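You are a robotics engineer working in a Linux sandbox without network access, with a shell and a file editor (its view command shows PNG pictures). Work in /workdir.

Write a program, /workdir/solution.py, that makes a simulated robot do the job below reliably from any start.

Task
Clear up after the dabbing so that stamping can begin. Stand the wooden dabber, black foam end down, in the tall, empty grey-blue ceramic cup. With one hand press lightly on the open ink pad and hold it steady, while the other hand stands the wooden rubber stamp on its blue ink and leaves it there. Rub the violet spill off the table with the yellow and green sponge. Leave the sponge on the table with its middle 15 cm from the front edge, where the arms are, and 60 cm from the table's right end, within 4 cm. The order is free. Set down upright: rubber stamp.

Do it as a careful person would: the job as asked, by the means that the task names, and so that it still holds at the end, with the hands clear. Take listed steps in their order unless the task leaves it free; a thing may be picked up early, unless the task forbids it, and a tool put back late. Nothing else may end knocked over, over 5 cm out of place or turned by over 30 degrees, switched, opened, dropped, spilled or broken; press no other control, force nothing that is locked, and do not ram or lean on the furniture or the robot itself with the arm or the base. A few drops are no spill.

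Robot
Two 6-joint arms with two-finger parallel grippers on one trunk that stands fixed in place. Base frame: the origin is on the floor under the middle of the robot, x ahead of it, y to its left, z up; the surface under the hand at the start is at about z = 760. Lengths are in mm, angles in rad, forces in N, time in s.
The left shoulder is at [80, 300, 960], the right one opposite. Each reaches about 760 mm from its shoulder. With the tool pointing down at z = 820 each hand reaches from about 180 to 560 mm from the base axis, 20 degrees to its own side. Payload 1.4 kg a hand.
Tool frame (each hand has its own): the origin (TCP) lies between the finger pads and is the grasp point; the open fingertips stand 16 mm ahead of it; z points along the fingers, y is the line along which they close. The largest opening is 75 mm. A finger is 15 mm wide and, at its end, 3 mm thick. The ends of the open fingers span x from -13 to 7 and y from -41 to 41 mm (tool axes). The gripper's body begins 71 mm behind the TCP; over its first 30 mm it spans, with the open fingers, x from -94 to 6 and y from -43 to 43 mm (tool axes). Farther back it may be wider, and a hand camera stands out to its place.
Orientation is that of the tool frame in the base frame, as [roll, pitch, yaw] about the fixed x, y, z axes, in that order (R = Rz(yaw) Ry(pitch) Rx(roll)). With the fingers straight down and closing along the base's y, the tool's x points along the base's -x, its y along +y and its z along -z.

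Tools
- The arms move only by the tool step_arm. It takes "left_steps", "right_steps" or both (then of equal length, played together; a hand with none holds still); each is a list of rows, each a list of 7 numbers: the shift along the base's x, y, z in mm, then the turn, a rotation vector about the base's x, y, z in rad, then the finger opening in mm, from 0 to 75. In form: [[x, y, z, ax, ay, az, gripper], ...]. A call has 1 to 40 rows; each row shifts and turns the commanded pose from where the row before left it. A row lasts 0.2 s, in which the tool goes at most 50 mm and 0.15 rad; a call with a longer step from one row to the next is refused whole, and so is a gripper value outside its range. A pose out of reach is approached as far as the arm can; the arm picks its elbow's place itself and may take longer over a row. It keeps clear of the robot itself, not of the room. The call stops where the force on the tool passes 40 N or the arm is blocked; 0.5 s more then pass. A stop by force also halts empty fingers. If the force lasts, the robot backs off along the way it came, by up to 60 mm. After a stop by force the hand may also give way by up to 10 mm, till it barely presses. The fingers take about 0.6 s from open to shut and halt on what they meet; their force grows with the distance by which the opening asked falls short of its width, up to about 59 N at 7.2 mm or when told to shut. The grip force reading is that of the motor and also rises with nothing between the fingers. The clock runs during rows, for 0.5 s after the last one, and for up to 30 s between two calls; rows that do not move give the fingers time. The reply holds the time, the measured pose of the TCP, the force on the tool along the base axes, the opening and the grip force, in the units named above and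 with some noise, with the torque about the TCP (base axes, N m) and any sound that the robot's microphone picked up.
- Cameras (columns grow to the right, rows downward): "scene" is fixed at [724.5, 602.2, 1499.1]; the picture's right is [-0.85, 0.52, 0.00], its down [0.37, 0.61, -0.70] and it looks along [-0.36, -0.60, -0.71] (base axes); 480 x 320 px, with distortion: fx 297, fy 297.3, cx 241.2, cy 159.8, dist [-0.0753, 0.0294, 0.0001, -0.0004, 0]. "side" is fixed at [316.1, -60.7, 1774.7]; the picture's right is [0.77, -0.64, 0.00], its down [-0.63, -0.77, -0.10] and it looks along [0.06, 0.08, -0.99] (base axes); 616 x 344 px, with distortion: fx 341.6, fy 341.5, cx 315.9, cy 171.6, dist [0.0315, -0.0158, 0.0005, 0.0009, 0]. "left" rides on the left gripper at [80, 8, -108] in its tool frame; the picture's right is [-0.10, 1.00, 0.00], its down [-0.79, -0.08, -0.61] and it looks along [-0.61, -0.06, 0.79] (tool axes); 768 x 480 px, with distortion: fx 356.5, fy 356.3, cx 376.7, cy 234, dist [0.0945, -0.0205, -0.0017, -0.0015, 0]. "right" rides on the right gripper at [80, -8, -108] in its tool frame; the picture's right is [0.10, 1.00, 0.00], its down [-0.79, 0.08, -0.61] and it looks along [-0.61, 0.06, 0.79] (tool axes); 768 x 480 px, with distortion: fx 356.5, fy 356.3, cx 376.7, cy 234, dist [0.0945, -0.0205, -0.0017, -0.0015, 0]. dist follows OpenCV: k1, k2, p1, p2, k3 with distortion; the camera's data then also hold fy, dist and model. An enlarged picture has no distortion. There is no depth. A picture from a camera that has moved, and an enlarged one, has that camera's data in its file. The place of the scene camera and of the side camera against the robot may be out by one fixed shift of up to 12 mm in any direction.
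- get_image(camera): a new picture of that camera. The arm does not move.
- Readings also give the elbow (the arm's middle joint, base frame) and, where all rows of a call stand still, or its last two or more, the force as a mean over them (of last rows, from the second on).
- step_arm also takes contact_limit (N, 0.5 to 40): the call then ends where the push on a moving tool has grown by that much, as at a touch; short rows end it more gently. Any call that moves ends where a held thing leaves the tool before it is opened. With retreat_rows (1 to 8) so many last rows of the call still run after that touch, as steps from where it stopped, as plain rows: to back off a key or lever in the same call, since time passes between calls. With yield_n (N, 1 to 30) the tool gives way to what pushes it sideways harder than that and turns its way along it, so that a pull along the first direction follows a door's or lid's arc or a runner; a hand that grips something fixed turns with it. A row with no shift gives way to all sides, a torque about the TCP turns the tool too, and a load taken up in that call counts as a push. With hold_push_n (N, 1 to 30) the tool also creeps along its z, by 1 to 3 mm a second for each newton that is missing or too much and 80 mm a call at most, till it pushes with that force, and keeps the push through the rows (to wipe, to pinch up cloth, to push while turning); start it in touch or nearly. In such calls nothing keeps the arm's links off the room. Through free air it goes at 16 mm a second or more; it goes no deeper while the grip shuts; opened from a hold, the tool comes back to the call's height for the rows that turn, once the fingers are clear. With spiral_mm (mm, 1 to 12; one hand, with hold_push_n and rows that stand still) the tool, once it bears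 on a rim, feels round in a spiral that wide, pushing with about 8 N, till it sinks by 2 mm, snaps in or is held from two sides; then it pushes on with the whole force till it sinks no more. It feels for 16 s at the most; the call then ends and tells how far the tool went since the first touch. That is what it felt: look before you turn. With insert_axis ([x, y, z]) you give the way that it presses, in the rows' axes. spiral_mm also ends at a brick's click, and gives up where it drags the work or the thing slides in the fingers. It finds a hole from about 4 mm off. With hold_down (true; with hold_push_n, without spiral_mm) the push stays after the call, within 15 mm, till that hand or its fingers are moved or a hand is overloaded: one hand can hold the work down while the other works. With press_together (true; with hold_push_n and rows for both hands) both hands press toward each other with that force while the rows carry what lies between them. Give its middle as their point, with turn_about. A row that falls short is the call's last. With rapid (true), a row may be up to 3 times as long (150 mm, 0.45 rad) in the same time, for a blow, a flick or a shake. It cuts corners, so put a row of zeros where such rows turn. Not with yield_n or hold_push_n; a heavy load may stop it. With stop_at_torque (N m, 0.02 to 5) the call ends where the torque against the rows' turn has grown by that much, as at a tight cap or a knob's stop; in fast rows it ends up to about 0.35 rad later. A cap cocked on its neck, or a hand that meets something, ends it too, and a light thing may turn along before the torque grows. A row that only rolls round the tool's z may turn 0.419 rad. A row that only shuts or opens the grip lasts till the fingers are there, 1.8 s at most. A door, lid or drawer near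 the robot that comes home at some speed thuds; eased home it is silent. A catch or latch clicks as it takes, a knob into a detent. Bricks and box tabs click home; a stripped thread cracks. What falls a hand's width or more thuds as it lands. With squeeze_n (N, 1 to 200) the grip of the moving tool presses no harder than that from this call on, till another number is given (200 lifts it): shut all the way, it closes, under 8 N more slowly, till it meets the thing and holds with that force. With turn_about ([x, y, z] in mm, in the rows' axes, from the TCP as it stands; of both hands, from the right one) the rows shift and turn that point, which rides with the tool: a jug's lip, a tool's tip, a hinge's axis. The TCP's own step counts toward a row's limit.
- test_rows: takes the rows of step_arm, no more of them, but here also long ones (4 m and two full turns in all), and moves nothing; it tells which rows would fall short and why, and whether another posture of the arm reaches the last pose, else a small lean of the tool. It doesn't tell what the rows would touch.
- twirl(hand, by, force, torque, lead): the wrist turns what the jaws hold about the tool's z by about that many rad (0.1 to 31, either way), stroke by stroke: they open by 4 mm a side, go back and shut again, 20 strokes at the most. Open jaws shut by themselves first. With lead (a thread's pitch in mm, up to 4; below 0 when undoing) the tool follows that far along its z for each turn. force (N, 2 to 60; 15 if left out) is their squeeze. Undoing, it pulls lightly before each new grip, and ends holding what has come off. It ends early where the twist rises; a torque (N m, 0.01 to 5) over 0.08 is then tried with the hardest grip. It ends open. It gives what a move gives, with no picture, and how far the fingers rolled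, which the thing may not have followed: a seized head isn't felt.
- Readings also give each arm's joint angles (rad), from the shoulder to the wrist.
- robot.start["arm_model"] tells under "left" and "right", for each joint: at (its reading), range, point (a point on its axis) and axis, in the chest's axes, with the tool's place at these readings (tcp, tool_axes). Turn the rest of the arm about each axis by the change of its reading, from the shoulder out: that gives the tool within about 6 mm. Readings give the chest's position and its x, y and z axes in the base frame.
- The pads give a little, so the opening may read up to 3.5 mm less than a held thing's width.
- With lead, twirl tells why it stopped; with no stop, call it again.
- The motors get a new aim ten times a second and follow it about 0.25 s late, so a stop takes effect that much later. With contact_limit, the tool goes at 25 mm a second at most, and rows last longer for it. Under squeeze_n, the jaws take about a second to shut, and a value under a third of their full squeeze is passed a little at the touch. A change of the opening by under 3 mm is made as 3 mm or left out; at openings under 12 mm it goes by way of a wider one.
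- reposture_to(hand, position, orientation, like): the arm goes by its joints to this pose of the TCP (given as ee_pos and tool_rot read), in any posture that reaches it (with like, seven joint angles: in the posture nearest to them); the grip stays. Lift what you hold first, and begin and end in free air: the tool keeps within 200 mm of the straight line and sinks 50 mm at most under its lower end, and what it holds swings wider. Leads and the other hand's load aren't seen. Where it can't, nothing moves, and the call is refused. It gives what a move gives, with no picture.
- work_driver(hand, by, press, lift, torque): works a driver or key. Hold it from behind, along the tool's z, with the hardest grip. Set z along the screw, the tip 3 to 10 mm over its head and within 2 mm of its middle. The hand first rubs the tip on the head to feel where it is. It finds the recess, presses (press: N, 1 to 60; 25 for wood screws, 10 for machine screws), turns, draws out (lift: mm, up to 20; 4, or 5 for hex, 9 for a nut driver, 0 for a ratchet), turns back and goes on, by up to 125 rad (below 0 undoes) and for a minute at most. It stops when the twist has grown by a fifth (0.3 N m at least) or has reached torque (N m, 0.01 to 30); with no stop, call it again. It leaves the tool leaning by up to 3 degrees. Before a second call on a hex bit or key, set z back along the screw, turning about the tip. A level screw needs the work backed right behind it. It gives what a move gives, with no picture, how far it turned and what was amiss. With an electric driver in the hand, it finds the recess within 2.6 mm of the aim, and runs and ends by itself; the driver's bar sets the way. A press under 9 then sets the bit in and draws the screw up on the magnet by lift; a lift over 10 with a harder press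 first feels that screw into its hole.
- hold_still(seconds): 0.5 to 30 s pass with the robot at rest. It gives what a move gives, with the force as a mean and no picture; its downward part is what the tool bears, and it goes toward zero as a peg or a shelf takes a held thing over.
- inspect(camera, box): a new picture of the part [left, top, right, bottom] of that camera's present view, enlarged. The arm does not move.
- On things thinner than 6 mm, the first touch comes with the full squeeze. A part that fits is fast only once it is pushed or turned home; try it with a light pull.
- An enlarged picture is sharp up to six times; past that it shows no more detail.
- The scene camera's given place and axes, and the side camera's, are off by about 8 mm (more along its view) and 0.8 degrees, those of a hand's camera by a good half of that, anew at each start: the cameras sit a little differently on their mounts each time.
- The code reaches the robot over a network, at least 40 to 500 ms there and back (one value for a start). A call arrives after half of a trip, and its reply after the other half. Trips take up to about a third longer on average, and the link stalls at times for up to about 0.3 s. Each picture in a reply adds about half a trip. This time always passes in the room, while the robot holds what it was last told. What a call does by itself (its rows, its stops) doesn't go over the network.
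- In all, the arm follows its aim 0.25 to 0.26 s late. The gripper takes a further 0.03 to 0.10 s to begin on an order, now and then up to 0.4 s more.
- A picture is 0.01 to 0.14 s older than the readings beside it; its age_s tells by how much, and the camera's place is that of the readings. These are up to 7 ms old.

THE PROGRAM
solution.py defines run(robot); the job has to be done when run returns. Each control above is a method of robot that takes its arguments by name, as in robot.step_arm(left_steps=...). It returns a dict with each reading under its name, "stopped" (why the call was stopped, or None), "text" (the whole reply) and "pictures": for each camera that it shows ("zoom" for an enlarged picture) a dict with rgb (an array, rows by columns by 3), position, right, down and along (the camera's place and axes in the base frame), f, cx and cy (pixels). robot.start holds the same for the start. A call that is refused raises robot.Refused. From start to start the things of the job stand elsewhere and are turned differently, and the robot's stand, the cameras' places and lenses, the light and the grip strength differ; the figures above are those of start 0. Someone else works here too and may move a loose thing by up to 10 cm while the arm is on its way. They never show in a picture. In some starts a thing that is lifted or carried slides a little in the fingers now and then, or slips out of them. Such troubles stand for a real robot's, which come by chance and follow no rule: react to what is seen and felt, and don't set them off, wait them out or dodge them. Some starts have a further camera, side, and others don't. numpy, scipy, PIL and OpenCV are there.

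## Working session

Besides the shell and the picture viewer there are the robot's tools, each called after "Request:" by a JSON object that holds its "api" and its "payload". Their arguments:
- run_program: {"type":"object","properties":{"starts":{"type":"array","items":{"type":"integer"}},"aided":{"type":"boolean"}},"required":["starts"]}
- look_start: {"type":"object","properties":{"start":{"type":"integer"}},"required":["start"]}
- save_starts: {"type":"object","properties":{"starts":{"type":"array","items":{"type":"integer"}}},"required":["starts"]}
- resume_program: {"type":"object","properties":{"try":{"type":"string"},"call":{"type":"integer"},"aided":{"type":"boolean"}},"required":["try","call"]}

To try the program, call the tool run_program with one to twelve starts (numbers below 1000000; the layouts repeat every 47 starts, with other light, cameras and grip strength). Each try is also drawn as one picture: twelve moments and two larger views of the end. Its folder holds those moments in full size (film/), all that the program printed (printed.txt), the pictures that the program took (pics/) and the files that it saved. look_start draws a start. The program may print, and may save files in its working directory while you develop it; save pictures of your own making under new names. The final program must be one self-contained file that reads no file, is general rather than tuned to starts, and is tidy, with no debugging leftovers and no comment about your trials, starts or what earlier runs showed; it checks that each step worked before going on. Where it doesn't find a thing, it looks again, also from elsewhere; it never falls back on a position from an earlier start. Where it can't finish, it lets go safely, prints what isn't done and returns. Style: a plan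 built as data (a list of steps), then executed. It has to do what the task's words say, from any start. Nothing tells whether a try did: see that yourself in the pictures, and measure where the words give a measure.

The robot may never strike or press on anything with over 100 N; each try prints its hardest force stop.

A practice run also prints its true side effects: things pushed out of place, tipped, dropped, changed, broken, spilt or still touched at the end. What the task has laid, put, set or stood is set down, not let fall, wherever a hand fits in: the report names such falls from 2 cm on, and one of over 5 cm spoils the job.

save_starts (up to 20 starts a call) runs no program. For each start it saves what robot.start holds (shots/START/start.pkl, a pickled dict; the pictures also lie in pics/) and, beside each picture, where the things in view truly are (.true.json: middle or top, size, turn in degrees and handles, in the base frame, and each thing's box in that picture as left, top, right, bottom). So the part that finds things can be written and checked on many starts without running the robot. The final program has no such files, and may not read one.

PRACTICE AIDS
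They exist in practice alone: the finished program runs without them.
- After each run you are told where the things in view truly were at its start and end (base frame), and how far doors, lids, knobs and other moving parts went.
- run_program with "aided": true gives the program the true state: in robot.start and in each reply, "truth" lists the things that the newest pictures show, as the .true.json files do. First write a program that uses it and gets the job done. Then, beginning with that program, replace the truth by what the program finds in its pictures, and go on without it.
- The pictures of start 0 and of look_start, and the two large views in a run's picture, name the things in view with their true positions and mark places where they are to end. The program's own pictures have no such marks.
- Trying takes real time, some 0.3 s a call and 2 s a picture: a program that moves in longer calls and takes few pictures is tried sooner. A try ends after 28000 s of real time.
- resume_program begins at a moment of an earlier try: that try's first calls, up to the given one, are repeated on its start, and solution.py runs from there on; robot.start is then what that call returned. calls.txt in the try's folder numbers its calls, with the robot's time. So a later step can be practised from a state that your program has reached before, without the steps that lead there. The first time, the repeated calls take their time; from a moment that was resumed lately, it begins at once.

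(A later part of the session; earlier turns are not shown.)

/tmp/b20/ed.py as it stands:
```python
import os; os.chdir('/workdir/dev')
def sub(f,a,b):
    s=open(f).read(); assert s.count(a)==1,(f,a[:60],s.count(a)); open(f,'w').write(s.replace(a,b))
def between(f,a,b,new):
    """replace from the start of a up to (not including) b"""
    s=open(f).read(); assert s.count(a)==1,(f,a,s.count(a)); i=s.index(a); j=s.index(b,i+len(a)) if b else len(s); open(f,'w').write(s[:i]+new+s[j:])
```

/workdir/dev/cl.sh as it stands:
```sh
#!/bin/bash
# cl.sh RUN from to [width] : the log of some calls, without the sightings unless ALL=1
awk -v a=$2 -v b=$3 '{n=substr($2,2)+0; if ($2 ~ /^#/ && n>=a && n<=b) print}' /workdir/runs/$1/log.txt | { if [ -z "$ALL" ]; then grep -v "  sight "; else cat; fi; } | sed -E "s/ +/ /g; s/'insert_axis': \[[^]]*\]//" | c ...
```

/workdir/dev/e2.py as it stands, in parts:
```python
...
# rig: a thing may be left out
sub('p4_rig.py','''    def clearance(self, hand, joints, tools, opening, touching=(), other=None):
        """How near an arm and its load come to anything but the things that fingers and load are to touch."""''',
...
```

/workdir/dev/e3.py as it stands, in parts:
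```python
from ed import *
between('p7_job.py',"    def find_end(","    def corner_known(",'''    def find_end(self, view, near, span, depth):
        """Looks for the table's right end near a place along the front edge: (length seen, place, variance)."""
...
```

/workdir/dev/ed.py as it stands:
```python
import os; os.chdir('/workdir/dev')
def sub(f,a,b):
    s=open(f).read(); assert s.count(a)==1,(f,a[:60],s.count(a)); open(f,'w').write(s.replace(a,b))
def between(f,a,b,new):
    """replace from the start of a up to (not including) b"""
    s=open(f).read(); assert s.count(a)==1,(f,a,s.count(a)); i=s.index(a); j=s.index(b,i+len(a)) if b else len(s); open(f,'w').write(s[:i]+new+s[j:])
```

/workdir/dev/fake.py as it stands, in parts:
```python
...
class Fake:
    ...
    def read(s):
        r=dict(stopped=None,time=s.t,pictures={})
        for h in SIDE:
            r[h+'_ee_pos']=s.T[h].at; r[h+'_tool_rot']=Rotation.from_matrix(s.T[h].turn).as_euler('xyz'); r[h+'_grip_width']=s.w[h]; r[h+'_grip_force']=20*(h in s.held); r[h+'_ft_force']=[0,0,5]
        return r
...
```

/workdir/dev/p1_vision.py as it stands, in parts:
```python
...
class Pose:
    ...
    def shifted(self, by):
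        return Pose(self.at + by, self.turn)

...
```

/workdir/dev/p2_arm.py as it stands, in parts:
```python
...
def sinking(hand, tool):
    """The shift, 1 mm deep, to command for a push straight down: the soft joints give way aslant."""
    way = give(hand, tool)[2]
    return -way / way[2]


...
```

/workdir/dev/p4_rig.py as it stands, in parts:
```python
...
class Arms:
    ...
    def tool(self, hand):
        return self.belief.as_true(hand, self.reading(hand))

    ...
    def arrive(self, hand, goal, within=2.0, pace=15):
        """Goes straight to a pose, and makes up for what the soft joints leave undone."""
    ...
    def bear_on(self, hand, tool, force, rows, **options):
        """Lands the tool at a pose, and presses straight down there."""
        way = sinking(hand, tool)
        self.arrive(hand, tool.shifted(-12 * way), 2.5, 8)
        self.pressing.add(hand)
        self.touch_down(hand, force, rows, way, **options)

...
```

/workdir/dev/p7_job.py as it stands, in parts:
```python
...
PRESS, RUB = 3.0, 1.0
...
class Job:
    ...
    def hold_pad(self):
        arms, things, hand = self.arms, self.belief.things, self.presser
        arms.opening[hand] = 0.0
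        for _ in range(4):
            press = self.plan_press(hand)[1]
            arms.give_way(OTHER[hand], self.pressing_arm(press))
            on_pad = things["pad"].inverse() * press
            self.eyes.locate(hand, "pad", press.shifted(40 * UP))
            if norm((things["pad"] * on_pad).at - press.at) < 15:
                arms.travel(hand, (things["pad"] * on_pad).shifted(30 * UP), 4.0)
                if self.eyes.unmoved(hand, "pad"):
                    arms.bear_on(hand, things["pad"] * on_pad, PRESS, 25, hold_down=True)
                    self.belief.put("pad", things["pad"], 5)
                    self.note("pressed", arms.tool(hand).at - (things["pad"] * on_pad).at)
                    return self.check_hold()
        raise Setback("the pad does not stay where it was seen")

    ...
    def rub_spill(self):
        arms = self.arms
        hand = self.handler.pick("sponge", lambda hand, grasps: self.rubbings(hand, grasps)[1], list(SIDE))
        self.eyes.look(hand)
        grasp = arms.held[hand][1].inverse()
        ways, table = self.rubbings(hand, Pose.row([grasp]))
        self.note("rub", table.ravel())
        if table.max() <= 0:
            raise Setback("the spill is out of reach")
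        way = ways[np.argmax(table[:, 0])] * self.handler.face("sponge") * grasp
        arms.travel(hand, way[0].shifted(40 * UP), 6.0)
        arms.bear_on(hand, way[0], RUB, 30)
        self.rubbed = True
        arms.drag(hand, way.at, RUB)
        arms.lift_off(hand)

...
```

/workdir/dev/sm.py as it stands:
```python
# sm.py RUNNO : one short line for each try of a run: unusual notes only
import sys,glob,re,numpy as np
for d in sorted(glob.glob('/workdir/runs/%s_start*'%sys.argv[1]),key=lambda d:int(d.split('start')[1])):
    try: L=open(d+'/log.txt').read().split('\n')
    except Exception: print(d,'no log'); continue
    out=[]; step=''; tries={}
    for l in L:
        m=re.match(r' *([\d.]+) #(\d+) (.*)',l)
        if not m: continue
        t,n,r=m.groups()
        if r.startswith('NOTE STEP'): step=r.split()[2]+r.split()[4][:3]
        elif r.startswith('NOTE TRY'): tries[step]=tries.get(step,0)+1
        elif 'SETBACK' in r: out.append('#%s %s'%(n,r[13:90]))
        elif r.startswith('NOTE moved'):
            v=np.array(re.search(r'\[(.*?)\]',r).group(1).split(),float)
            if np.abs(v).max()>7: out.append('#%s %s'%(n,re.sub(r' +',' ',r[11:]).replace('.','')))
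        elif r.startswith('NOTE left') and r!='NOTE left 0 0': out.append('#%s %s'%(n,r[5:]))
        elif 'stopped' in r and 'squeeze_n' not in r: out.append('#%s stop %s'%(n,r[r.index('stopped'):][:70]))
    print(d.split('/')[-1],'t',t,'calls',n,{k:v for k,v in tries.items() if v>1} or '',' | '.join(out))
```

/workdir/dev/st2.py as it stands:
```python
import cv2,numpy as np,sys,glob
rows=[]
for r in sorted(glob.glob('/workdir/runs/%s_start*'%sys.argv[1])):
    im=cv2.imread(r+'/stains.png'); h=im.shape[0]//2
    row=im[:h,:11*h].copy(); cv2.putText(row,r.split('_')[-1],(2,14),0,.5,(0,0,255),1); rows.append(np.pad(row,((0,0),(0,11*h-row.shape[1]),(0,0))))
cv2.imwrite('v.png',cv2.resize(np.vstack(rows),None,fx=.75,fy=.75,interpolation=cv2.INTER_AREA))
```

```bash
cd /workdir/dev && python3 sm.py 032; ./cl.sh 032_start136 48 98 150 | cut -c1-125 | sed 's/ w .*{/ {/; s/ w [0-9. ]*$//'; python3 st2.py 032
```

```text
032_start115 t 198.3 calls 117  
032_start130 t 166.3 calls 110  
032_start136 t 165.6 calls 116  
 66.1 #48 r 30 [0. 0. 0.] -> [453.6 -50.6 778.7] F [2.6 1.9 4.9] {'hold_push_n': 1.0, } 
 67.1 #49 r 2 [ 2.7 16.4 6.1] -> [452.5 -47.5 780.7] F [-3.4 -6.4 6.4]
 68.1 #50 r 2 [ 3. 11.3 2.6] -> [452.9 -43.7 781. ] F [-1.4 -6.3 6.3]
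 69.5 #51 r 4 [ -6.9 -27.4 -8.7] -> [453.7 -50.2 778.9] F [3.3 3.1 4.4]
 70.8 #52 r 3 [ -6.3 -17.8 0. ] -> [449. -58.4 780.3] F [3. 3.4 3.1]
 71.8 #53 r 2 [ -2. -10.8 0. ] -> [446.1 -65.9 780.1] F [2.6 3.8 2.9]
 73.6 #54 r 6 [14.4 45.5 9.9] -> [447.6 -52.5 781.1] F [-2.4 -5.4 6.3]
 75.0 #55 r 4 [10.4 27.3 0.7] -> [454.2 -31.2 781.5] F [-2.8 -6.1 5.5]
 76.0 #56 r 2 [4.3 9.2 0.8] -> [458.8 -22.9 781.2] F [-3.6 -7.5 5.9]
 78.2 #57 r 8 [-17.2 -62.1 -11.3] -> [457.2 -43.3 779.7] F [2.6 5.7 2.3]
 79.8 #58 r 5 [-12.4 -35.4 0. ] -> [445.7 -79.1 779. ] F [3.2 5. 2.2]
 80.8 #59 r 2 [ 12.3 -10. 0.5] -> [452.6 -89.7 777.8] F [-2.5 2.8 4.9]
 82.2 #60 r 4 [ 7.5 31.5 11.5] -> [451.3 -82.5 780.7] F [-5.2 -4. 4.4]
 83.4 #61 r 3 [ 7.1 20.7 -0.1] -> [454.1 -74.9 780.2] F [-6.3 -7.4 7.1]
 84.4 #62 r 2 [ 4.4 14.3 -0.5] -> [459.3 -61.6 780.9] F [-5.2 -7.9 6.3]
 86.0 #63 r 5 [ 5.9 39.2 -2. ] -> [467.5 -26.5 781.1] F [-3.3 -6.6 6.3]
 87.0 #64 r 2 [-8.6 6.2 -2.3] -> [464.5 -17. 781.7] F [-2.4 -8.3 6.3]
 88.2 #65 r 3 [-20.2 0.6 -7.1] -> [458.9 -12.2 780.7] F [7.3 1.8 4.2]
 89.2 #66 r 2 [-12.5 -3.4 0. ] -> [449.4 -8.4 781. ] F [5.8 0.4 4.7]
 90.8 #67 r 5 [-13.7 -40.1 0. ] -> [432.6 -24.9 781.3] F [3.8 4.8 4. ]
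 92.0 #68 r 3 [ 3.3 -20.1 0. ] -> [431.9 -37.2 779.7] F [3. 5.7 2.3]
 93.0 #69 r 2 [ 4.3 -9.8 0. ] -> [433.4 -44.8 779.1] F [0.4 4.9 3.6]
 94.7 #70 r 5 [ -4.9 -36.3 0. ] -> [433.2 -83.2 778.2] F [2.7 5.7 1. ]
 95.7 #71 r 2 [10.6 -2.1 0. ] -> [436.2 -88.4 777.8] F [-2.9 2.1 5.7]
 97.1 #72 r 4 [ 25.8 -24.1 4.1] -> [ 457.6 -121.2 778.4] F [-7. 0.2 5.2]
 99.1 #73 r 7 [ 4.2 56. 4.2] -> [459.1 -96.4 779.4] F [-4.3 -6.5 6.9]
 100.3 #74 r 3 [ 1.5 26.9 -0.1] -> [461.2 -69.2 780.6] F [-1.6 -5.9 5. ]
 101.5 #75 r 3 [-1.3 26.1 -0.8] -> [461.5 -43.1 780.8] F [-2.7 -6.6 5.7]
 103.1 #76 r 5 [ 9.1 42.8 1.1] -> [467.8 -1.5 782.1] F [-3.6 -7.4 5.7]
 104.5 #77 r 4 [-27.6 8.3 -8.5] -> [457.5 11.8 781.7] F [6.4 1.9 5.2]
 105.5 #78 r 2 [-14.9 -4.1 0. ] -> [445.3 15.9 781.6] F [6.2 3.7 4.8]
 107.7 #79 r 8 [-19.5 -61.9 0. ] -> [421. -16.4 781. ] F [3. 5.8 1.3]
 108.9 #80 r 3 [ 5.3 -25.2 0. ] -> [422. -35.2 779.3] F [1.6 5.1 4.3]
 109.9 #81 r 2 [ 4.9 -9.3 0. ] -> [425.5 -45.2 778.5] F [1.6 7. 2.9]
 111.9 #82 r 7 [-11.8 -54.2 0. ] -> [ 419.9 -106.2 778.1] F [2. 5.1 4.4]
 113.1 #83 r 3 [18.9 -0.1 5.2] -> [ 427.1 -114.5 778.9] F [-3.8 0.1 5.9]
 114.1 #84 r 2 [10. 6.8 6.3] -> [ 429.3 -113.3 778.8] F [-4.9 0.4 5.7]
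 115.2 #85 r 2 [8. 5.8 3.2] -> [ 432.5 -112.7 779.8] F [-5.2 -1.4 6.1]
 116.6 #86 r 4 [29.9 -0.2 -0.3] -> [ 464. -115.9 780.3] F [-5.1 -2.3 4.7]
 118.4 #87 r 6 [-2.6 50.7 -5.6] -> [470.2 -82.6 780. ] F [-4. -6.5 6.3]
 119.4 #88 r 2 [-8.3 15.2 -3.2] -> [466.8 -67.4 779.9] F [-3.6 -7.5 7. ]
 120.6 #89 r 3 [-15.5 14.6 -4.6] -> [458.2 -50.4 780.4] F [-0.7 -6.2 5.4]
 121.8 #90 r 3 [ 2.8 -20.7 -0.9] -> [460.1 -55.2 778.8] F [2.7 3.2 3.3]
 123.8 #91 r 7 [21. 12.8 30.5] -> [458.1 -52.2 788.3] F [-3.2 -2.7 0.8]
 125.6 #92 r 6 [23. 9.8 21. ] -> [471. -43.7 799.9] F [-1.3 -1. -0.5]
 126.8 #93 r 3 [-11.1 -11.7 19.6] -> [467.1 -52.7 818.3] F [ 5.6 4.5 -2.9]
 126.8 #94 look 10 right None 0.00 cam [-0.5 1. 1.6] [-0.6 -1. 2. -1.9 1.5 1.8] load 0.42 at [16.3 0. 18.9] axis [-65.4 -0. -
 131.4 #95 r 18 [ 25.5 -195.3 5.8] -> [ 495. -248.7 835. ] F [-0.6 -0.6 2.5]
 132.2 #96 r 1 [ -2.4 0.7 -10.9] -> [ 492.3 -248.3 823. ] F [-0.6 0.8 2.7]
 132.2 #97 look 11 right None 0.00 cam [-0.3 0.5 0.8] [-0.6 -1. 2. -1.9 1.5 1.8] load 0.36 at [16.3 0. 18.9] axis [-65.4 -0. 
 133.7 #98 r 3 [ 0.2 0.8 -24.8] -> [ 494.9 -246.6 799.8] F [-0.5 0.8 2.8]
```

View /workdir/dev/v.png

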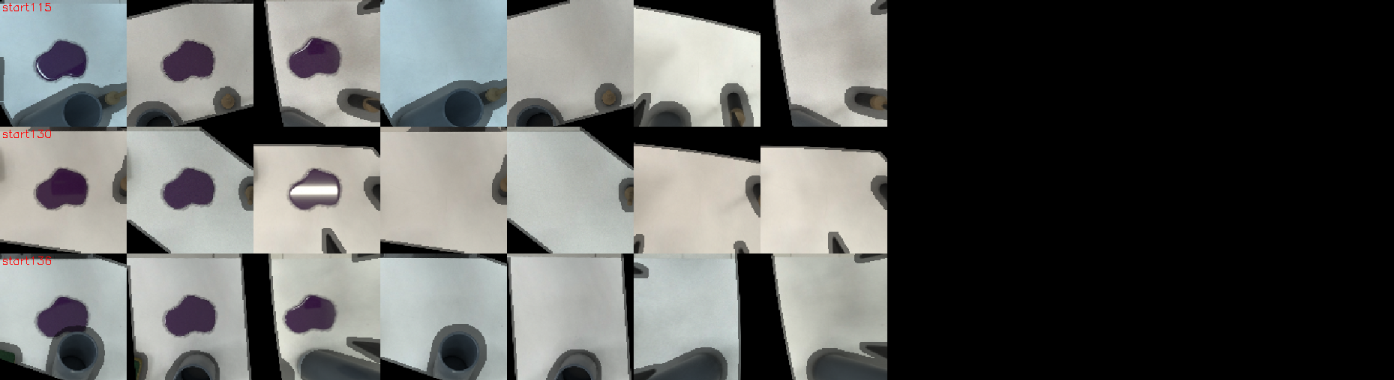

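```bash
cd /workdir/dev && grep -h "NOTE corner\|NOTE sponge\|NOTE front\|NOTE end" ../runs/032_start115/log.txt | cut -c1-150; grep "sight.*sponge" ../runs/032_start115/log.txt | tail -4 | cut -c1-150; cat > t34.py <<'E'
import glob,re,numpy as np
np.set_printoptions(suppress=True,precision=0,linewidth=200)
rows=[]
for d in sorted(glob.glob('/workdir/runs/0[23]*_start*')):
    try: L=open(d+'/log.txt').read()
    except: continue
    c=re.findall(r'NOTE corner \(array\(\[(.*?)\]\), array\(\[(.*?)\]\)',L)
    s=re.findall(r'NOTE sponge \[(.*?)\] \[(.*?)\]',L); e=re.findall(r'sight \w+ sponge OK.*err \[(.*?)\]',L)
    if c and s and e:
        g=np.array(c[-1][1].split(','),float)[:2]; t=np.round((g-[40,0])/50)*50+[40,0]
        if abs(g[0]-239)<30: t=np.array([239,-168])
        off=np.array(s[-1][0].split(),float)[:2]; er=np.array(e[-1].split(),float)[:2]
        rows.append([*(g-t),*off,*(-er),np.linalg.norm(g-t+off-er)])
rows=np.array(rows); print(len(rows)); print('goal err, believed off, -sight err, total'); print(rows.mean(0),rows.std(0),np.abs(rows).max(0)); print(np.sort(rows[:,-1]))
E
python3 t34.py
```

```text
   7.8 #17 NOTE front 1461.4961585998535 [340.   0. 760.] 0.20000000000000373
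   7.8 #17 NOTE end scene 0.008515424095094204 [ 397.6 -608.4  760. ] 6.513438615743182
   7.8 #17 NOTE end side 209.8301719665527 [ 413.  -846.8  760. ] 10.468314902966195
  21.8 #19 NOTE end right 176.70624618530275 [ 412.7 -868.   760. ] 11.367405440642369
  24.9 #21 NOTE end right 124.69259033203124 [ 412.7 -868.   760. ] 10.119314656758077
  24.9 #21 NOTE corner (array([ 343., -861.,  760.]), array([ 490.9, -260.4,  760. ]))
 194.8 #116 NOTE sponge [10.9  0.7 16. ] [ 490.9 -260.4  760. ]
  47.4 #34     sight right sponge OK [0.6, 1.0, 0.05] [-0.3 -0.1  0.1] err [-3.1  3.   0. ] tilt None
  50.5 #37     sight right sponge NO [0.52, 1.0, 1.97] [ 0.2 -2.  -0.8] err [-3.1  3.   0. ] tilt None
 179.0 #110     sight left sponge OK [1.0, 1.0, 6.12] [20.5 -3.5  4.8] err [-8.6  3.5  0. ] tilt None
 194.8 #116     sight right sponge OK [0.91, 0.92, 0.72] [ 2.7 -0.5  0.5] err [-7.2  3.3  0. ] tilt None
47
goal err, believed off, -sight err, total
[-1. -4.  2.  1.  3. -0.  8.] [4. 6. 4. 2. 5. 2. 5.] [10. 16. 11. 11. 13.  6. 23.]
[ 2.  2.  2.  3.  3.  3.  3.  3.  3.  4.  4.  4.  4.  4.  4.  4.  4.  4.  4.  5.  6.  6.  7.  7.  7.  8.  8.  8.  8.  9.  9.  9. 11. 11. 11. 12. 12. 13. 13. 13. 13. 14. 14. 15. 18. 18. 23.]
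```

```bash
cd /workdir/dev && for r in 030_start139 030_start100; do n=$(grep "NOTE press" ../runs/$r/log.txt | grep -v pressed | tail -1 | sed 's/.*#\([0-9]*\) .*/\1/'); ./cl.sh $r $n $((n+27)) 150 | cut -c1-135 | sed 's/ w .*{/ {/; s/ w [0-9. ]*$//' | grep -v " look "; echo; done
```

```text
 219.4 #147 NOTE press right 2.1181783778643313 0.6393803746901972 [ 8.6 46.5 13.9]
 225.7 #148 r 25 [ 307.5 411.3 -113. ] -> [569.7 74.5 868.3] F [-1. -0.3 2.9]
 227.6 #150 r 3 [ 31.7 35.1 -70.3] -> [600.5 114. 798.4] F [-10.3 -7.6 1.9]
 228.5 #151 r 1 [ 0.9 -4.4 -0.4] -> [602.2 111.1 797.4] F [-0.4 1.2 0.4]
 230.1 #153 r 3 [ 6.4 1.8 -15.4] -> [606.1 113.5 779.8] F [-5.4 -5. 2.8]
 231.0 #154 r 1 [ 2.5 -0.6 2.2] -> [610.2 113.6 783. ] F [ 8.4 5.4 -0.1]
 236.7 #155 NOTE moved ink pad [4. 3. 0.] to [628. 151. 768.] tilt 0
 236.7 #155 r 25 [0. 0. 0.] -> [610.9 114.6 769.6] F [2.8 2.5 4.4] {'hold_push_n': 3.0, , 'hold_down': True} 
 236.7 #155 NOTE pressed [6.1 4.5 0.2]
 236.7 #155 NOTE hold -4.840727777581719 29.69837634455598 4.601634669195619 [2.8, 2.5, 4.4]
 241.6 #156 l 20 [74.7 -9. 58.5] -> [490.8 234.5 917.5] F [-4.6 -0.4 -1.5]
 244.9 #158 l 10 [151.2 -51. -36.4] -> [641.4 186.6 882. ] F [ 5.2 -0.6 1.2]
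 247.3 #161 l 1 [ 0.5 -4. -1.2] -> [644.4 182.9 883.4] F [ 6.5 -0.1 0.6]
 248.2 #162 l 1 [-2.5 -0.3 -2.6] -> [643.3 180.7 880.9] F [0.9 0.8 0.8]
 249.5 #163 l 3 [ -1.3 1.9 -26. ] -> [642. 181.2 858.1] F [-1. 0.1 0.8]
 250.4 #164 l 1 [-0. 1.4 -3.2] -> [641.2 182.2 851.9] F [-0.8 0.7 0.9]
 251.3 #165 l 1 [0.8 0.4 3. ] -> [641.2 182.6 851.7] F [-7.6 0.8 -0.2]
 252.1 #166 l 1 [ 0.8 -0. 3.2] -> [643.4 181.5 855.4] F [-14.8 0.8 0.3]
 252.1 #166 NOTE hold 9.004366796535123 30.005684423839398 4.242785735740313 [0.6, 0.9, 5.6]
 255.5 #167 l 13 [0. 0. 0.] -> [646. 180.5 836.4] F [7.9 0.3 4.9] {'hold_push_n': 2.2, } 
 257.8 #168 l 4 [0. 0. 0.] -> [646.1 180.4 836.8] F [ 1.2 1.2 -0.2]
 259.3 #169 l 4 [-0.1 0. 39.9] -> [641.2 182.7 846.6] F [-1.6 -1.2 -2.8]
 260.8 #170 l 4 [ 4.8 -2.3 30.1] -> [646.5 180.8 879.1] F [-5.1 1.1 -3.5]
 264.3 #171 l 14 [-387.9 148.9 89.7] -> [263.7 327.5 982.6] F [5.1 0.3 2.7]
 266.2 #172 r 6 [10.9 8.3 30.1] -> [609.8 113.8 770.6] F [-6.2 -4.8 5.2]
 268.1 #173 r 6 [11.9 9.2 28.3] -> [610.1 112.8 772.3] F [ 4.2 4.8 -0.8]
 270.0 #174 r 6 [11.6 10.2 26.6] -> [610. 113.4 773.3] F [ 0.8 1. -1.1]

 287.8 #158 NOTE press right 1.900555473958127 0.7122304000718671 [ 0.6 47.8 15.9]
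 291.1 #159 l 6 [-9.6 98.2 70.3] -> [524.5 394.4 921.9] F [-3.9 0.8 -3.5]
 295.3 #160 r 16 [255.1 421.3 -77.1] -> [522.8 91.2 894.5] F [-2.6 -2.5 0.1]
 297.7 #162 r 3 [ 44.5 -32.2 -80. ] -> [565.1 64.2 814.4] F [-6.5 -5.1 2.7]
 298.9 #163 r 1 [ 2.2 -5.2 0.1] -> [569.8 59.3 815. ] F [0.9 2. 0.9]
 301.2 #165 r 3 [ 4.8 0.1 -19.9] -> [573.4 56.7 795.2] F [-5. -2.4 0.7]
 302.4 #166 r 1 [ 1.2 2.7 -0.1] -> [576. 58.5 795.4] F [-5.3 -3.7 1. ]
 308.4 #167 NOTE moved ink pad [7. 5. 0.] to [614. 84. 768.] tilt 0
 308.4 #167 r 25 [0. 0. 0.] -> [578.3 62.3 785.2] F [4. 3.2 4.4] {'hold_push_n': 3.0, , 'hold_down': True} 
 308.4 #167 NOTE pressed [11.2 8. 0.5]
 308.4 #167 NOTE hold -0.28569442326732997 21.775852242727296 4.682920246469507 [4.0, 3.2, 4.4]
 317.0 #168 l 38 [ -33. -219.1 -12.2] -> [493.4 178.8 923.2] F [-4.7 0.9 -0.9]
 321.2 #170 l 11 [145. -65.1 -52.7] -> [636. 112.6 869.4] F [-9.4 1.1 -0.2]
 325.6 #174 l 1 [3.1 0.3 2.8] -> [639.4 112.6 871.5] F [-4.8 0.6 -0.4]
 327.3 #175 l 3 [ -0.3 0.3 -25.3] -> [642.5 112.2 851.9] F [-11.4 1.3 1.1]
 328.5 #176 l 1 [-3.4 0.7 -5.7] -> [640.7 112.4 847.2] F [ 1.2 -0.6 1.2]
 328.5 #176 NOTE hold -0.02534090757580998 26.0584966984012 3.979088556596821 [1.4, 1.4, 6.7]
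 332.1 #177 l 13 [0. 0. 0.] -> [642.2 111.2 828.1] F [ 2.5 -0.9 3.5] {'hold_push_n': 2.2, } 
 334.3 #178 l 4 [0. 0. 0.] -> [642.4 111.1 828.6] F [ 2.9 -0.3 -0.4]
 336.2 #179 l 5 [ 0. -0. 40.1] -> [636.6 112.8 839.4] F [-7. 0.6 -2.2]
 337.9 #180 l 3 [ 5.8 -1.7 29.3] -> [641.4 110.9 866.2] F [-1.5 0. -3.5]
 342.1 #181 l 16 [-378.2 220.8 106. ] -> [269.8 332.1 986.5] F [ 3.3 -0.6 2.4]
 344.2 #182 NOTE moved rubber stamp [-3. -3. 0.] to [638. 105. 813.] tilt 0
 344.2 #182 NOTE moved ink pad [-3. -3. 0.] to [611. 81. 768.] tilt 0
 344.2 #182 r 6 [13.8 9.8 29.9] -> [576.4 59.1 786.4] F [-5.8 -4.1 3.6]
 346.4 #183 r 6 [14.6 12.9 27.7] -> [575.1 61.1 788.4] F [ 0.8 1.2 -0.8]
 348.6 #184 r 6 [15.9 10.9 25.7] -> [581.8 64.3 798.1] F [ 0.9 2.1 -1.5]
 350.2 #185 r 3 [-4.7 -2.2 25.9] -> [577.6 63.2 817.4] F [ 5.3 3.2 -3. ]
```

```bash
cd /workdir/dev && cat > t35.py <<'E'
import glob,re,sys,numpy as np
np.set_printoptions(suppress=True,precision=0,linewidth=200)
for d in sorted(sum([glob.glob('/workdir/runs/%s_start*'%a) for a in sys.argv[1:]],[])):
    try: L=open(d+'/log.txt').read()
    except: continue
    p=re.findall(r'NOTE pressed \[(.*?)\]',L); h=re.findall(r'NOTE hold (\S+) (\S+) (\S+) \[(.*?)\]',L)
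    if not p: continue
    m=[np.array(x.split(),float)[:2].tolist() for x in re.findall(r'NOTE moved ink pad \[(.*?)\]',L)]
    pr=re.findall(r'NOTE press (\w+) \S+ (\S+) \[(.*?)\]',L)[-1]
    print(d.split('/')[-1],pr[0],np.array(pr[2].split(),float),'off',np.array(p[-1].split(),float),'Fz',[x[3].split(',')[-1] for x in h],m)
E
python3 t35.py 024 027 030
```

```text
024_start100 right [ 1. 60. 16.] off [10.  8. -2.] Fz [' 4.5', ' 6.6'] [[8.0, 5.0]]
024_start102 right [-10.  56.  15.] off [3. 2. 1.] Fz [' 5.4', ' 5.8'] []
024_start104 right [ 3. 61. 15.] off [ 8.  3. -0.] Fz [' 4.5', ' 6.3'] [[3.0, 2.0]]
024_start105 right [-56. -72.  27.] off [ 2.  1. -4.] Fz [' 5.8', ' 5.7'] [[2.0, 1.0]]
024_start107 right [-46.  36.  12.] off [4. 5. 1.] Fz [' 5.3', ' 7.9'] [[3.0, 1.0], [-2.0, -1.0]]
024_start109 right [42. 30. 13.] off [4. 2. 1.] Fz [' 6.2', ' 8.7'] [[1.0, 2.0]]
024_start110 right [ 60. -62.  26.] off [ 4.  4. -3.] Fz [' 4.7', ' 7.6'] []
024_start111 right [-43. -78.  23.] off [ 0.  0. -3.] Fz [' 6.9', ' 8.2'] [[2.0, -1.0]]
024_start113 right [ 46. -76.  27.] off [ 4.  2. -2.] Fz [' 5.6', ' 5.6'] []
024_start114 right [37. 51. 18.] off [11.  8.  0.] Fz [' 4.6', ' 6.4'] [[2.0, 3.0]]
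024_start117 right [-46.  36.  12.] off [3. 2. 2.] Fz [' 5.0', ' 6.4'] []
027_start123 right [43. 50. 15.] off [6. 6. 0.] Fz [' 2.8', ' 6.8'] []
027_start124 right [-3. 58. 17.] off [5. 6. 2.] Fz [' 5.5', ' 7.0'] [[4.0, 2.0], [-3.0, -2.0]]
027_start127 right [-49. -78.  24.] off [ 0.  3. -2.] Fz [' 5.9', ' 7.2'] []
027_start128 right [-46.  23.  12.] off [1. 3. 2.] Fz [' 5.5', ' 6.8'] []
027_start130 right [41. 53. 16.] off [8. 8. 0.] Fz [' 4.2', ' 5.0'] [[3.0, 4.0], [-2.0, -3.0]]
027_start131 right [37. 44. 17.] off [3. 5. 1.] Fz [' 5.8', ' 7.2'] [[1.0, 2.0], [0.0, -2.0]]
027_start132 right [-6. 47. 15.] off [ 7.  6. -1.] Fz [' 4.7', ' 5.9'] []
027_start133 left [ 2. 44. 18.] off [ 6. -3.  3.] Fz [' 7.0', ' 7.2'] []
030_start100 right [ 1. 48. 16.] off [11.  8.  0.] Fz [' 4.4', ' 6.7'] [[7.0, 5.0], [-3.0, -3.0]]
030_start115 right [-39.  46.  15.] off [ 7.  6. -2.] Fz [' 2.5', ' 5.9'] []
030_start121 right [-2. 60. 16.] off [4. 4. 2.] Fz [' 5.7', ' 6.1'] [[3.0, 1.0], [-4.0, -2.0]]
030_start134 right [-45.  19.  10.] off [5. 4. 8.] Fz [' 7.1', ' 6.6'] []
030_start135 right [ 49. -74.  29.] off [ 1. -0. -6.] Fz [' 5.2', ' 7.0'] []
030_start136 right [45. 28. 13.] off [4. 3. 2.] Fz [' 2.0', ' 5.5'] [[2.0, 1.0]]
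030_start137 right [-58. -71.  24.] off [ 2.  2. -2.] Fz [' 4.7', ' 5.2'] []
030_start138 right [-10.  60.  12.] off [ 3.  1. -2.] Fz [' 4.3', ' 6.8'] [[2.0, 1.0]]
030_start139 right [ 9. 46. 14.] off [6. 4. 0.] Fz [' 4.4', ' 5.6'] [[4.0, 3.0]]
030_start140 right [-46.  42.  10.] off [ 1.  2. -0.] Fz [' 5.2', ' 8.3'] []
```

```bash
cd /workdir/dev && python3 - <<'E'
from ed import *
sub('p4_rig.py','''        """Lands the tool at a pose, and presses straight down there."""
        way = sinking(hand, tool)
        self.arrive(hand, tool.shifted(-12 * way), 2.5, 8)
''','''        """Lands the tool at a pose, and presses straight down there; the joints' play is taken up on the way."""
        way = sinking(hand, tool)
        self.arrive(hand, tool.shifted(24 * UP - 12 * way * FLAT), 2.5, 8)
''')
sub('p7_job.py','PRESS, 25, hold_down','PRESS, 30, hold_down')
sub('p7_job.py','way[0], RUB, 30)','way[0], RUB, 35)')
E
echo "dict(plan=['LOOK','STAMP'])" > cfg.txt
```

```text
(no output)
```

Request:
{"api": "run_program", "payload": {"starts": [100,139,130,124], "aided": true}}

```text
start 100: the program ran to its end; ended at 118 s after 61 calls; force stops 0; side effects: none; picture: runs/033_start100/film.png
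truly, at the start (base frame, mm): varnish dabber middle [383.0, 154.0, 810.0], turned 107.0 degrees; brush pot middle [614.0, -72.0, 807.0], turned 68.0 degrees; rubber stamp middle [536.0, 298.0, 799.0], turned 74.0 degrees; ink pad middle [607.0, 79.0, 768.0], turned 127.0 degrees; ink pad top [636.0, 101.0, 774.0], turned 127.0 degrees; sponge middle [436.0, -279.0, 776.0]; craft table top [738.0, -50.0, 760.0], turned -90.0 degrees; paint rag middle [687.0, -466.0, 761.0], its own corners [[606.0, -399.0, 761.0], [625.0, -546.0, 763.0], [767.0, -531.0, 767.0], [754.0, -386.0, 762.0]], 100% lying open; yellow wide brush middle [710.0, 409.0, 765.0], turned 3.0 degrees; turntable plate middle [750.0, 280.0, 801.0], turned to -0.0 degrees (shut 0.0, open 360.0); paint palette middle [744.0, -247.0, 765.0], turned -89.0 degrees; painting turntable middle [750.0, 280.0, 776.0], turned -90.0 degrees; old silver disc middle [690.0, 530.0, 761.0], turned -78.0 degrees; yellow wide brush bristles middle [803.0, 414.0, 766.0], turned to 0.3 degrees (shut 0.0, open 65.0); rinse jar middle [820.0, -415.0, 805.0], turned -90.0 degrees
truly, at the end (base frame, mm): varnish dabber middle [383.0, 154.0, 810.0], turned 107.0 degrees; brush pot middle [614.0, -72.0, 807.0], turned 68.0 degrees; rubber stamp middle [638.0, 106.0, 813.0], turned -55.0 degrees; ink pad middle [610.0, 81.0, 768.0], turned 127.0 degrees; ink pad top [639.0, 102.0, 774.0], turned 127.0 degrees; sponge middle [436.0, -279.0, 776.0]; craft table top [738.0, -50.0, 760.0], turned -90.0 degrees
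truly, parts that move: turntable plate turns from 0 (shut) to 360 (open) degrees: -0 at the start, -0 to -0 on the way, -0 at the end; yellow wide brush bristles turns from 0 (shut) to 65 (open) degrees: 0.3 at the start, 0.3 to 0.3 on the way, 0.3 at the end; brown flat brush bristles turns from 0 (shut) to 65 (open) degrees: 0.2 at the start, 0.2 to 0.2 on the way, 0.2 at the end

start 139: the program ran to its end; ended at 93 s after 63 calls; force stops 0; side effects: none; picture: runs/033_start139/film.png
truly, at the start (base frame, mm): varnish dabber middle [506.0, 78.0, 810.0], turned -26.0 degrees; brush pot middle [547.0, -47.0, 807.0], turned -176.0 degrees; rubber stamp middle [421.0, 245.0, 799.0], turned -156.0 degrees; ink pad middle [624.0, 148.0, 768.0], turned 158.0 degrees; ink pad top [638.0, 182.0, 774.0], turned 158.0 degrees; sponge middle [422.0, -149.0, 776.0]; craft table top [738.0, 0.0, 760.0], turned -90.0 degrees; paint rag middle [687.0, -416.0, 761.0], its own corners [[606.0, -349.0, 761.0], [625.0, -496.0, 763.0], [767.0, -481.0, 767.0], [754.0, -336.0, 762.0]], 100% lying open; turntable plate middle [750.0, 330.0, 801.0], turned to -0.0 degrees (shut 0.0, open 360.0); painting turntable middle [750.0, 330.0, 776.0], turned -90.0 degrees; yellow wide brush middle [710.0, 459.0, 765.0], turned 3.0 degrees; paint palette middle [744.0, -197.0, 765.0], turned -89.0 degrees; old silver disc middle [690.0, 580.0, 761.0], turned -78.0 degrees; rinse jar middle [820.0, -365.0, 805.0], turned -90.0 degrees
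truly, at the end (base frame, mm): varnish dabber middle [506.0, 78.0, 810.0], turned -26.0 degrees; brush pot middle [547.0, -47.0, 807.0], turned -176.0 degrees; rubber stamp middle [641.0, 180.0, 813.0], turned 158.0 degrees; ink pad middle [624.0, 148.0, 768.0], turned 158.0 degrees; ink pad top [638.0, 181.0, 774.0], turned 158.0 degrees; sponge middle [422.0, -149.0, 776.0]; craft table top [738.0, 0.0, 760.0], turned -90.0 degrees
truly, parts that move: turntable plate turns from 0 (shut) to 360 (open) degrees: -0 at the start, -0 to -0 on the way, -0 at the end; yellow wide brush bristles turns from 0 (shut) to 65 (open) degrees: 0.3 at the start, 0.3 to 0.3 on the way, 0.3 at the end; brown flat brush bristles turns from 0 (shut) to 65 (open) degrees: 0.2 at the start, 0.2 to 0.2 on the way, 0.2 at the end; red liner brush bristles turns from 0 (shut) to 65 (open) degrees: 0.8 at the start, 0.8 to 0.8 on the way, 0.8 at the end

start 130: the program ran to its end; ended at 92 s after 59 calls; force stops 0; side effects: none; picture: runs/033_start130/film.png
truly, at the start (base frame, mm): varnish dabber middle [451.0, 69.0, 810.0], turned -158.0 degrees; brush pot middle [649.0, -87.0, 807.0], turned -164.0 degrees; rubber stamp middle [399.0, 241.0, 799.0], turned 56.0 degrees; ink pad middle [586.0, 197.0, 768.0], turned -176.0 degrees; ink pad top [583.0, 233.0, 774.0], turned -176.0 degrees; sponge middle [413.0, -229.0, 776.0]; craft table top [738.0, -50.0, 760.0], turned -90.0 degrees; yellow wide brush middle [710.0, 409.0, 765.0], turned 3.0 degrees; paint rag middle [687.0, -466.0, 761.0], its own corners [[606.0, -399.0, 761.0], [625.0, -546.0, 763.0], [767.0, -531.0, 767.0], [754.0, -386.0, 762.0]], 100% lying open; turntable plate middle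 [750.0, 280.0, 801.0], turned to -0.0 degrees (shut 0.0, open 360.0); paint palette middle [744.0, -247.0, 765.0], turned -89.0 degrees; painting turntable middle [750.0, 280.0, 776.0], turned -90.0 degrees; old silver disc middle [690.0, 530.0, 761.0], turned -78.0 degrees; yellow wide brush bristles middle [803.0, 414.0, 766.0], turned to 0.3 degrees (shut 0.0, open 65.0); rinse jar middle [820.0, -415.0, 805.0], turned -90.0 degrees
truly, at the end (base frame, mm): varnish dabber middle [451.0, 69.0, 810.0], turned -158.0 degrees; brush pot middle [649.0, -87.0, 807.0], turned -164.0 degrees; rubber stamp middle [587.0, 232.0, 813.0], turned 6.0 degrees; ink pad middle [586.0, 198.0, 768.0], turned -176.0 degrees; ink pad top [584.0, 233.0, 774.0], turned -176.0 degrees; sponge middle [413.0, -229.0, 776.0]; craft table top [738.0, -50.0, 760.0], turned -90.0 degrees
truly, parts that move: turntable plate turns from 0 (shut) to 360 (open) degrees: -0 at the start, -0 to -0 on the way, -0 at the end; yellow wide brush bristles turns from 0 (shut) to 65 (open) degrees: 0.3 at the start, 0.3 to 0.3 on the way, 0.3 at the end; brown flat brush bristles turns from 0 (shut) to 65 (open) degrees: 0.2 at the start, 0.2 to 0.2 on the way, 0.2 at the end

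start 124: the program ran to its end; ended at 99 s after 55 calls; force stops 0; side effects: none; picture: runs/033_start124/film.png
truly, at the start (base frame, mm): varnish dabber middle [353.0, -3.0, 810.0], turned -45.0 degrees; brush pot middle [585.0, -49.0, 807.0], turned -62.0 degrees; rubber stamp middle [409.0, 316.0, 799.0], turned -160.0 degrees; ink pad middle [433.0, 131.0, 768.0], turned 64.0 degrees; ink pad top [466.0, 115.0, 774.0], turned 64.0 degrees; sponge middle [467.0, -218.0, 776.0]; craft table top [688.0, -100.0, 760.0], turned -90.0 degrees; yellow wide brush middle [660.0, 359.0, 765.0], turned 3.0 degrees; paint palette middle [694.0, -297.0, 765.0], turned -89.0 degrees; turntable plate middle [700.0, 230.0, 801.0], turned to -0.0 degrees (shut 0.0, open 360.0); old silver disc middle [640.0, 480.0, 761.0], turned -78.0 degrees; painting turntable middle [700.0, 230.0, 776.0], turned -90.0 degrees; paint rag middle [637.0, -516.0, 761.0], its own corners [[556.0, -449.0, 761.0], [575.0, -596.0, 763.0], [717.0, -581.0, 767.0], [704.0, -436.0, 762.0]], 100% lying open; yellow wide brush bristles middle [753.0, 364.0, 766.0], turned to 0.3 degrees (shut 0.0, open 65.0); half-painted disc middle [746.0, -119.0, 761.0], turned 12.0 degrees; sanding block middle [650.0, 610.0, 775.0], turned -5.0 degrees
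truly, at the end (base frame, mm): varnish dabber middle [353.0, -3.0, 810.0], turned -45.0 degrees; brush pot middle [585.0, -49.0, 807.0], turned -62.0 degrees; rubber stamp middle [465.0, 115.0, 813.0], turned 65.0 degrees; ink pad middle [434.0, 131.0, 768.0], turned 65.0 degrees; ink pad top [466.0, 115.0, 774.0], turned 65.0 degrees; sponge middle [467.0, -218.0, 776.0]; craft table top [688.0, -100.0, 760.0], turned -90.0 degrees; yellow wide brush middle [660.0, 359.0, 765.0], turned 3.0 degrees
truly, parts that move: turntable plate turns from 0 (shut) to 360 (open) degrees: -0 at the start, -0 to -0 on the way, -0 at the end; yellow wide brush bristles turns from 0 (shut) to 65 (open) degrees: 0.3 at the start, 0.3 to 0.3 on the way, 0.3 at the end; brown flat brush bristles turns from 0 (shut) to 65 (open) degrees: 0.2 at the start, 0.2 to 0.2 on the way, 0.2 at the end
```

```bash
cd /workdir/dev && python3 sm.py 033; python3 t35.py 033; grep -h -B4 "NOTE pressed" ../runs/033_start1{00,39}/log.txt | cut -c1-130
```

```text
033_start100 t 117.6 calls 61  
033_start124 t 98.5 calls 55  
033_start130 t 91.5 calls 59  
033_start139 t 92.6 calls 63  
033_start100 right [ 9. 57. 15.] off [5. 3. 2.] Fz [' 5.7', ' 6.6'] [[7.0, 3.0], [-5.0, -1.0]]
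033_start124 right [-1. 60. 16.] off [-1. -4.  1.] Fz [' 6.2', ' 7.0'] [[-2.0, -1.0]]
033_start130 right [ 5. 49. 14.] off [-0.  0.  0.] Fz [' 3.8', ' 6.1'] [[2.0, 2.0]]
033_start139 right [-27.  36.  14.] off [-4. -3. -0.] Fz [' 2.6', ' 3.6'] []
  48.5 #32     sight right pad OK [0.96, 0.93, 1.25] [-1.  -1.   0.6] err [0.4 4.1 0. ] tilt 0
  50.7 #33   r 2 [ 1.8  2.7 -9.9] -> [560.5  64.4 805.5] F [-4.4 -5.8  1. ] w 0.0 36.2   
  57.7 #34 NOTE moved ink pad [7. 3. 0.] to [614.  82. 768.] tilt 0
  57.7 #34   r 30 [0. 0. 0.] -> [558.4  62.6 784.3] F [3.7 3.4 5.7] w 0.0 35.9 {'hold_push_n': 3.0, 'insert_axis': [-0.42129636579
  57.7 #34 NOTE pressed [5.1 3.1 1.8]
--
  39.7 #35   r 2 [2.6 1.2 8.3] -> [641.9 108.6 785.1] F [0.  1.3 1.2] w 0.0 38.7   
  40.6 #36   r 1 [ 1.6 -0.2  7.1] -> [641.5 107.6 783.2] F [-1.4 -0.2 -2.9] w 0.0 38.9   
  41.7 #37   r 2 [2.  0.8 9. ] -> [642.3 107.7 787.3] F [ 2.5  2.  -2.7] w 0.0 39.2   
  48.4 #38   r 30 [0. 0. 0.] -> [636.3 103.2 767.6] F [3.7 3.7 2.6] w 0.0 38.5 {'hold_push_n': 3.0, 'insert_axis': [-0.33975855452
  48.4 #38 NOTE pressed [-3.9 -2.8 -0. ]
```

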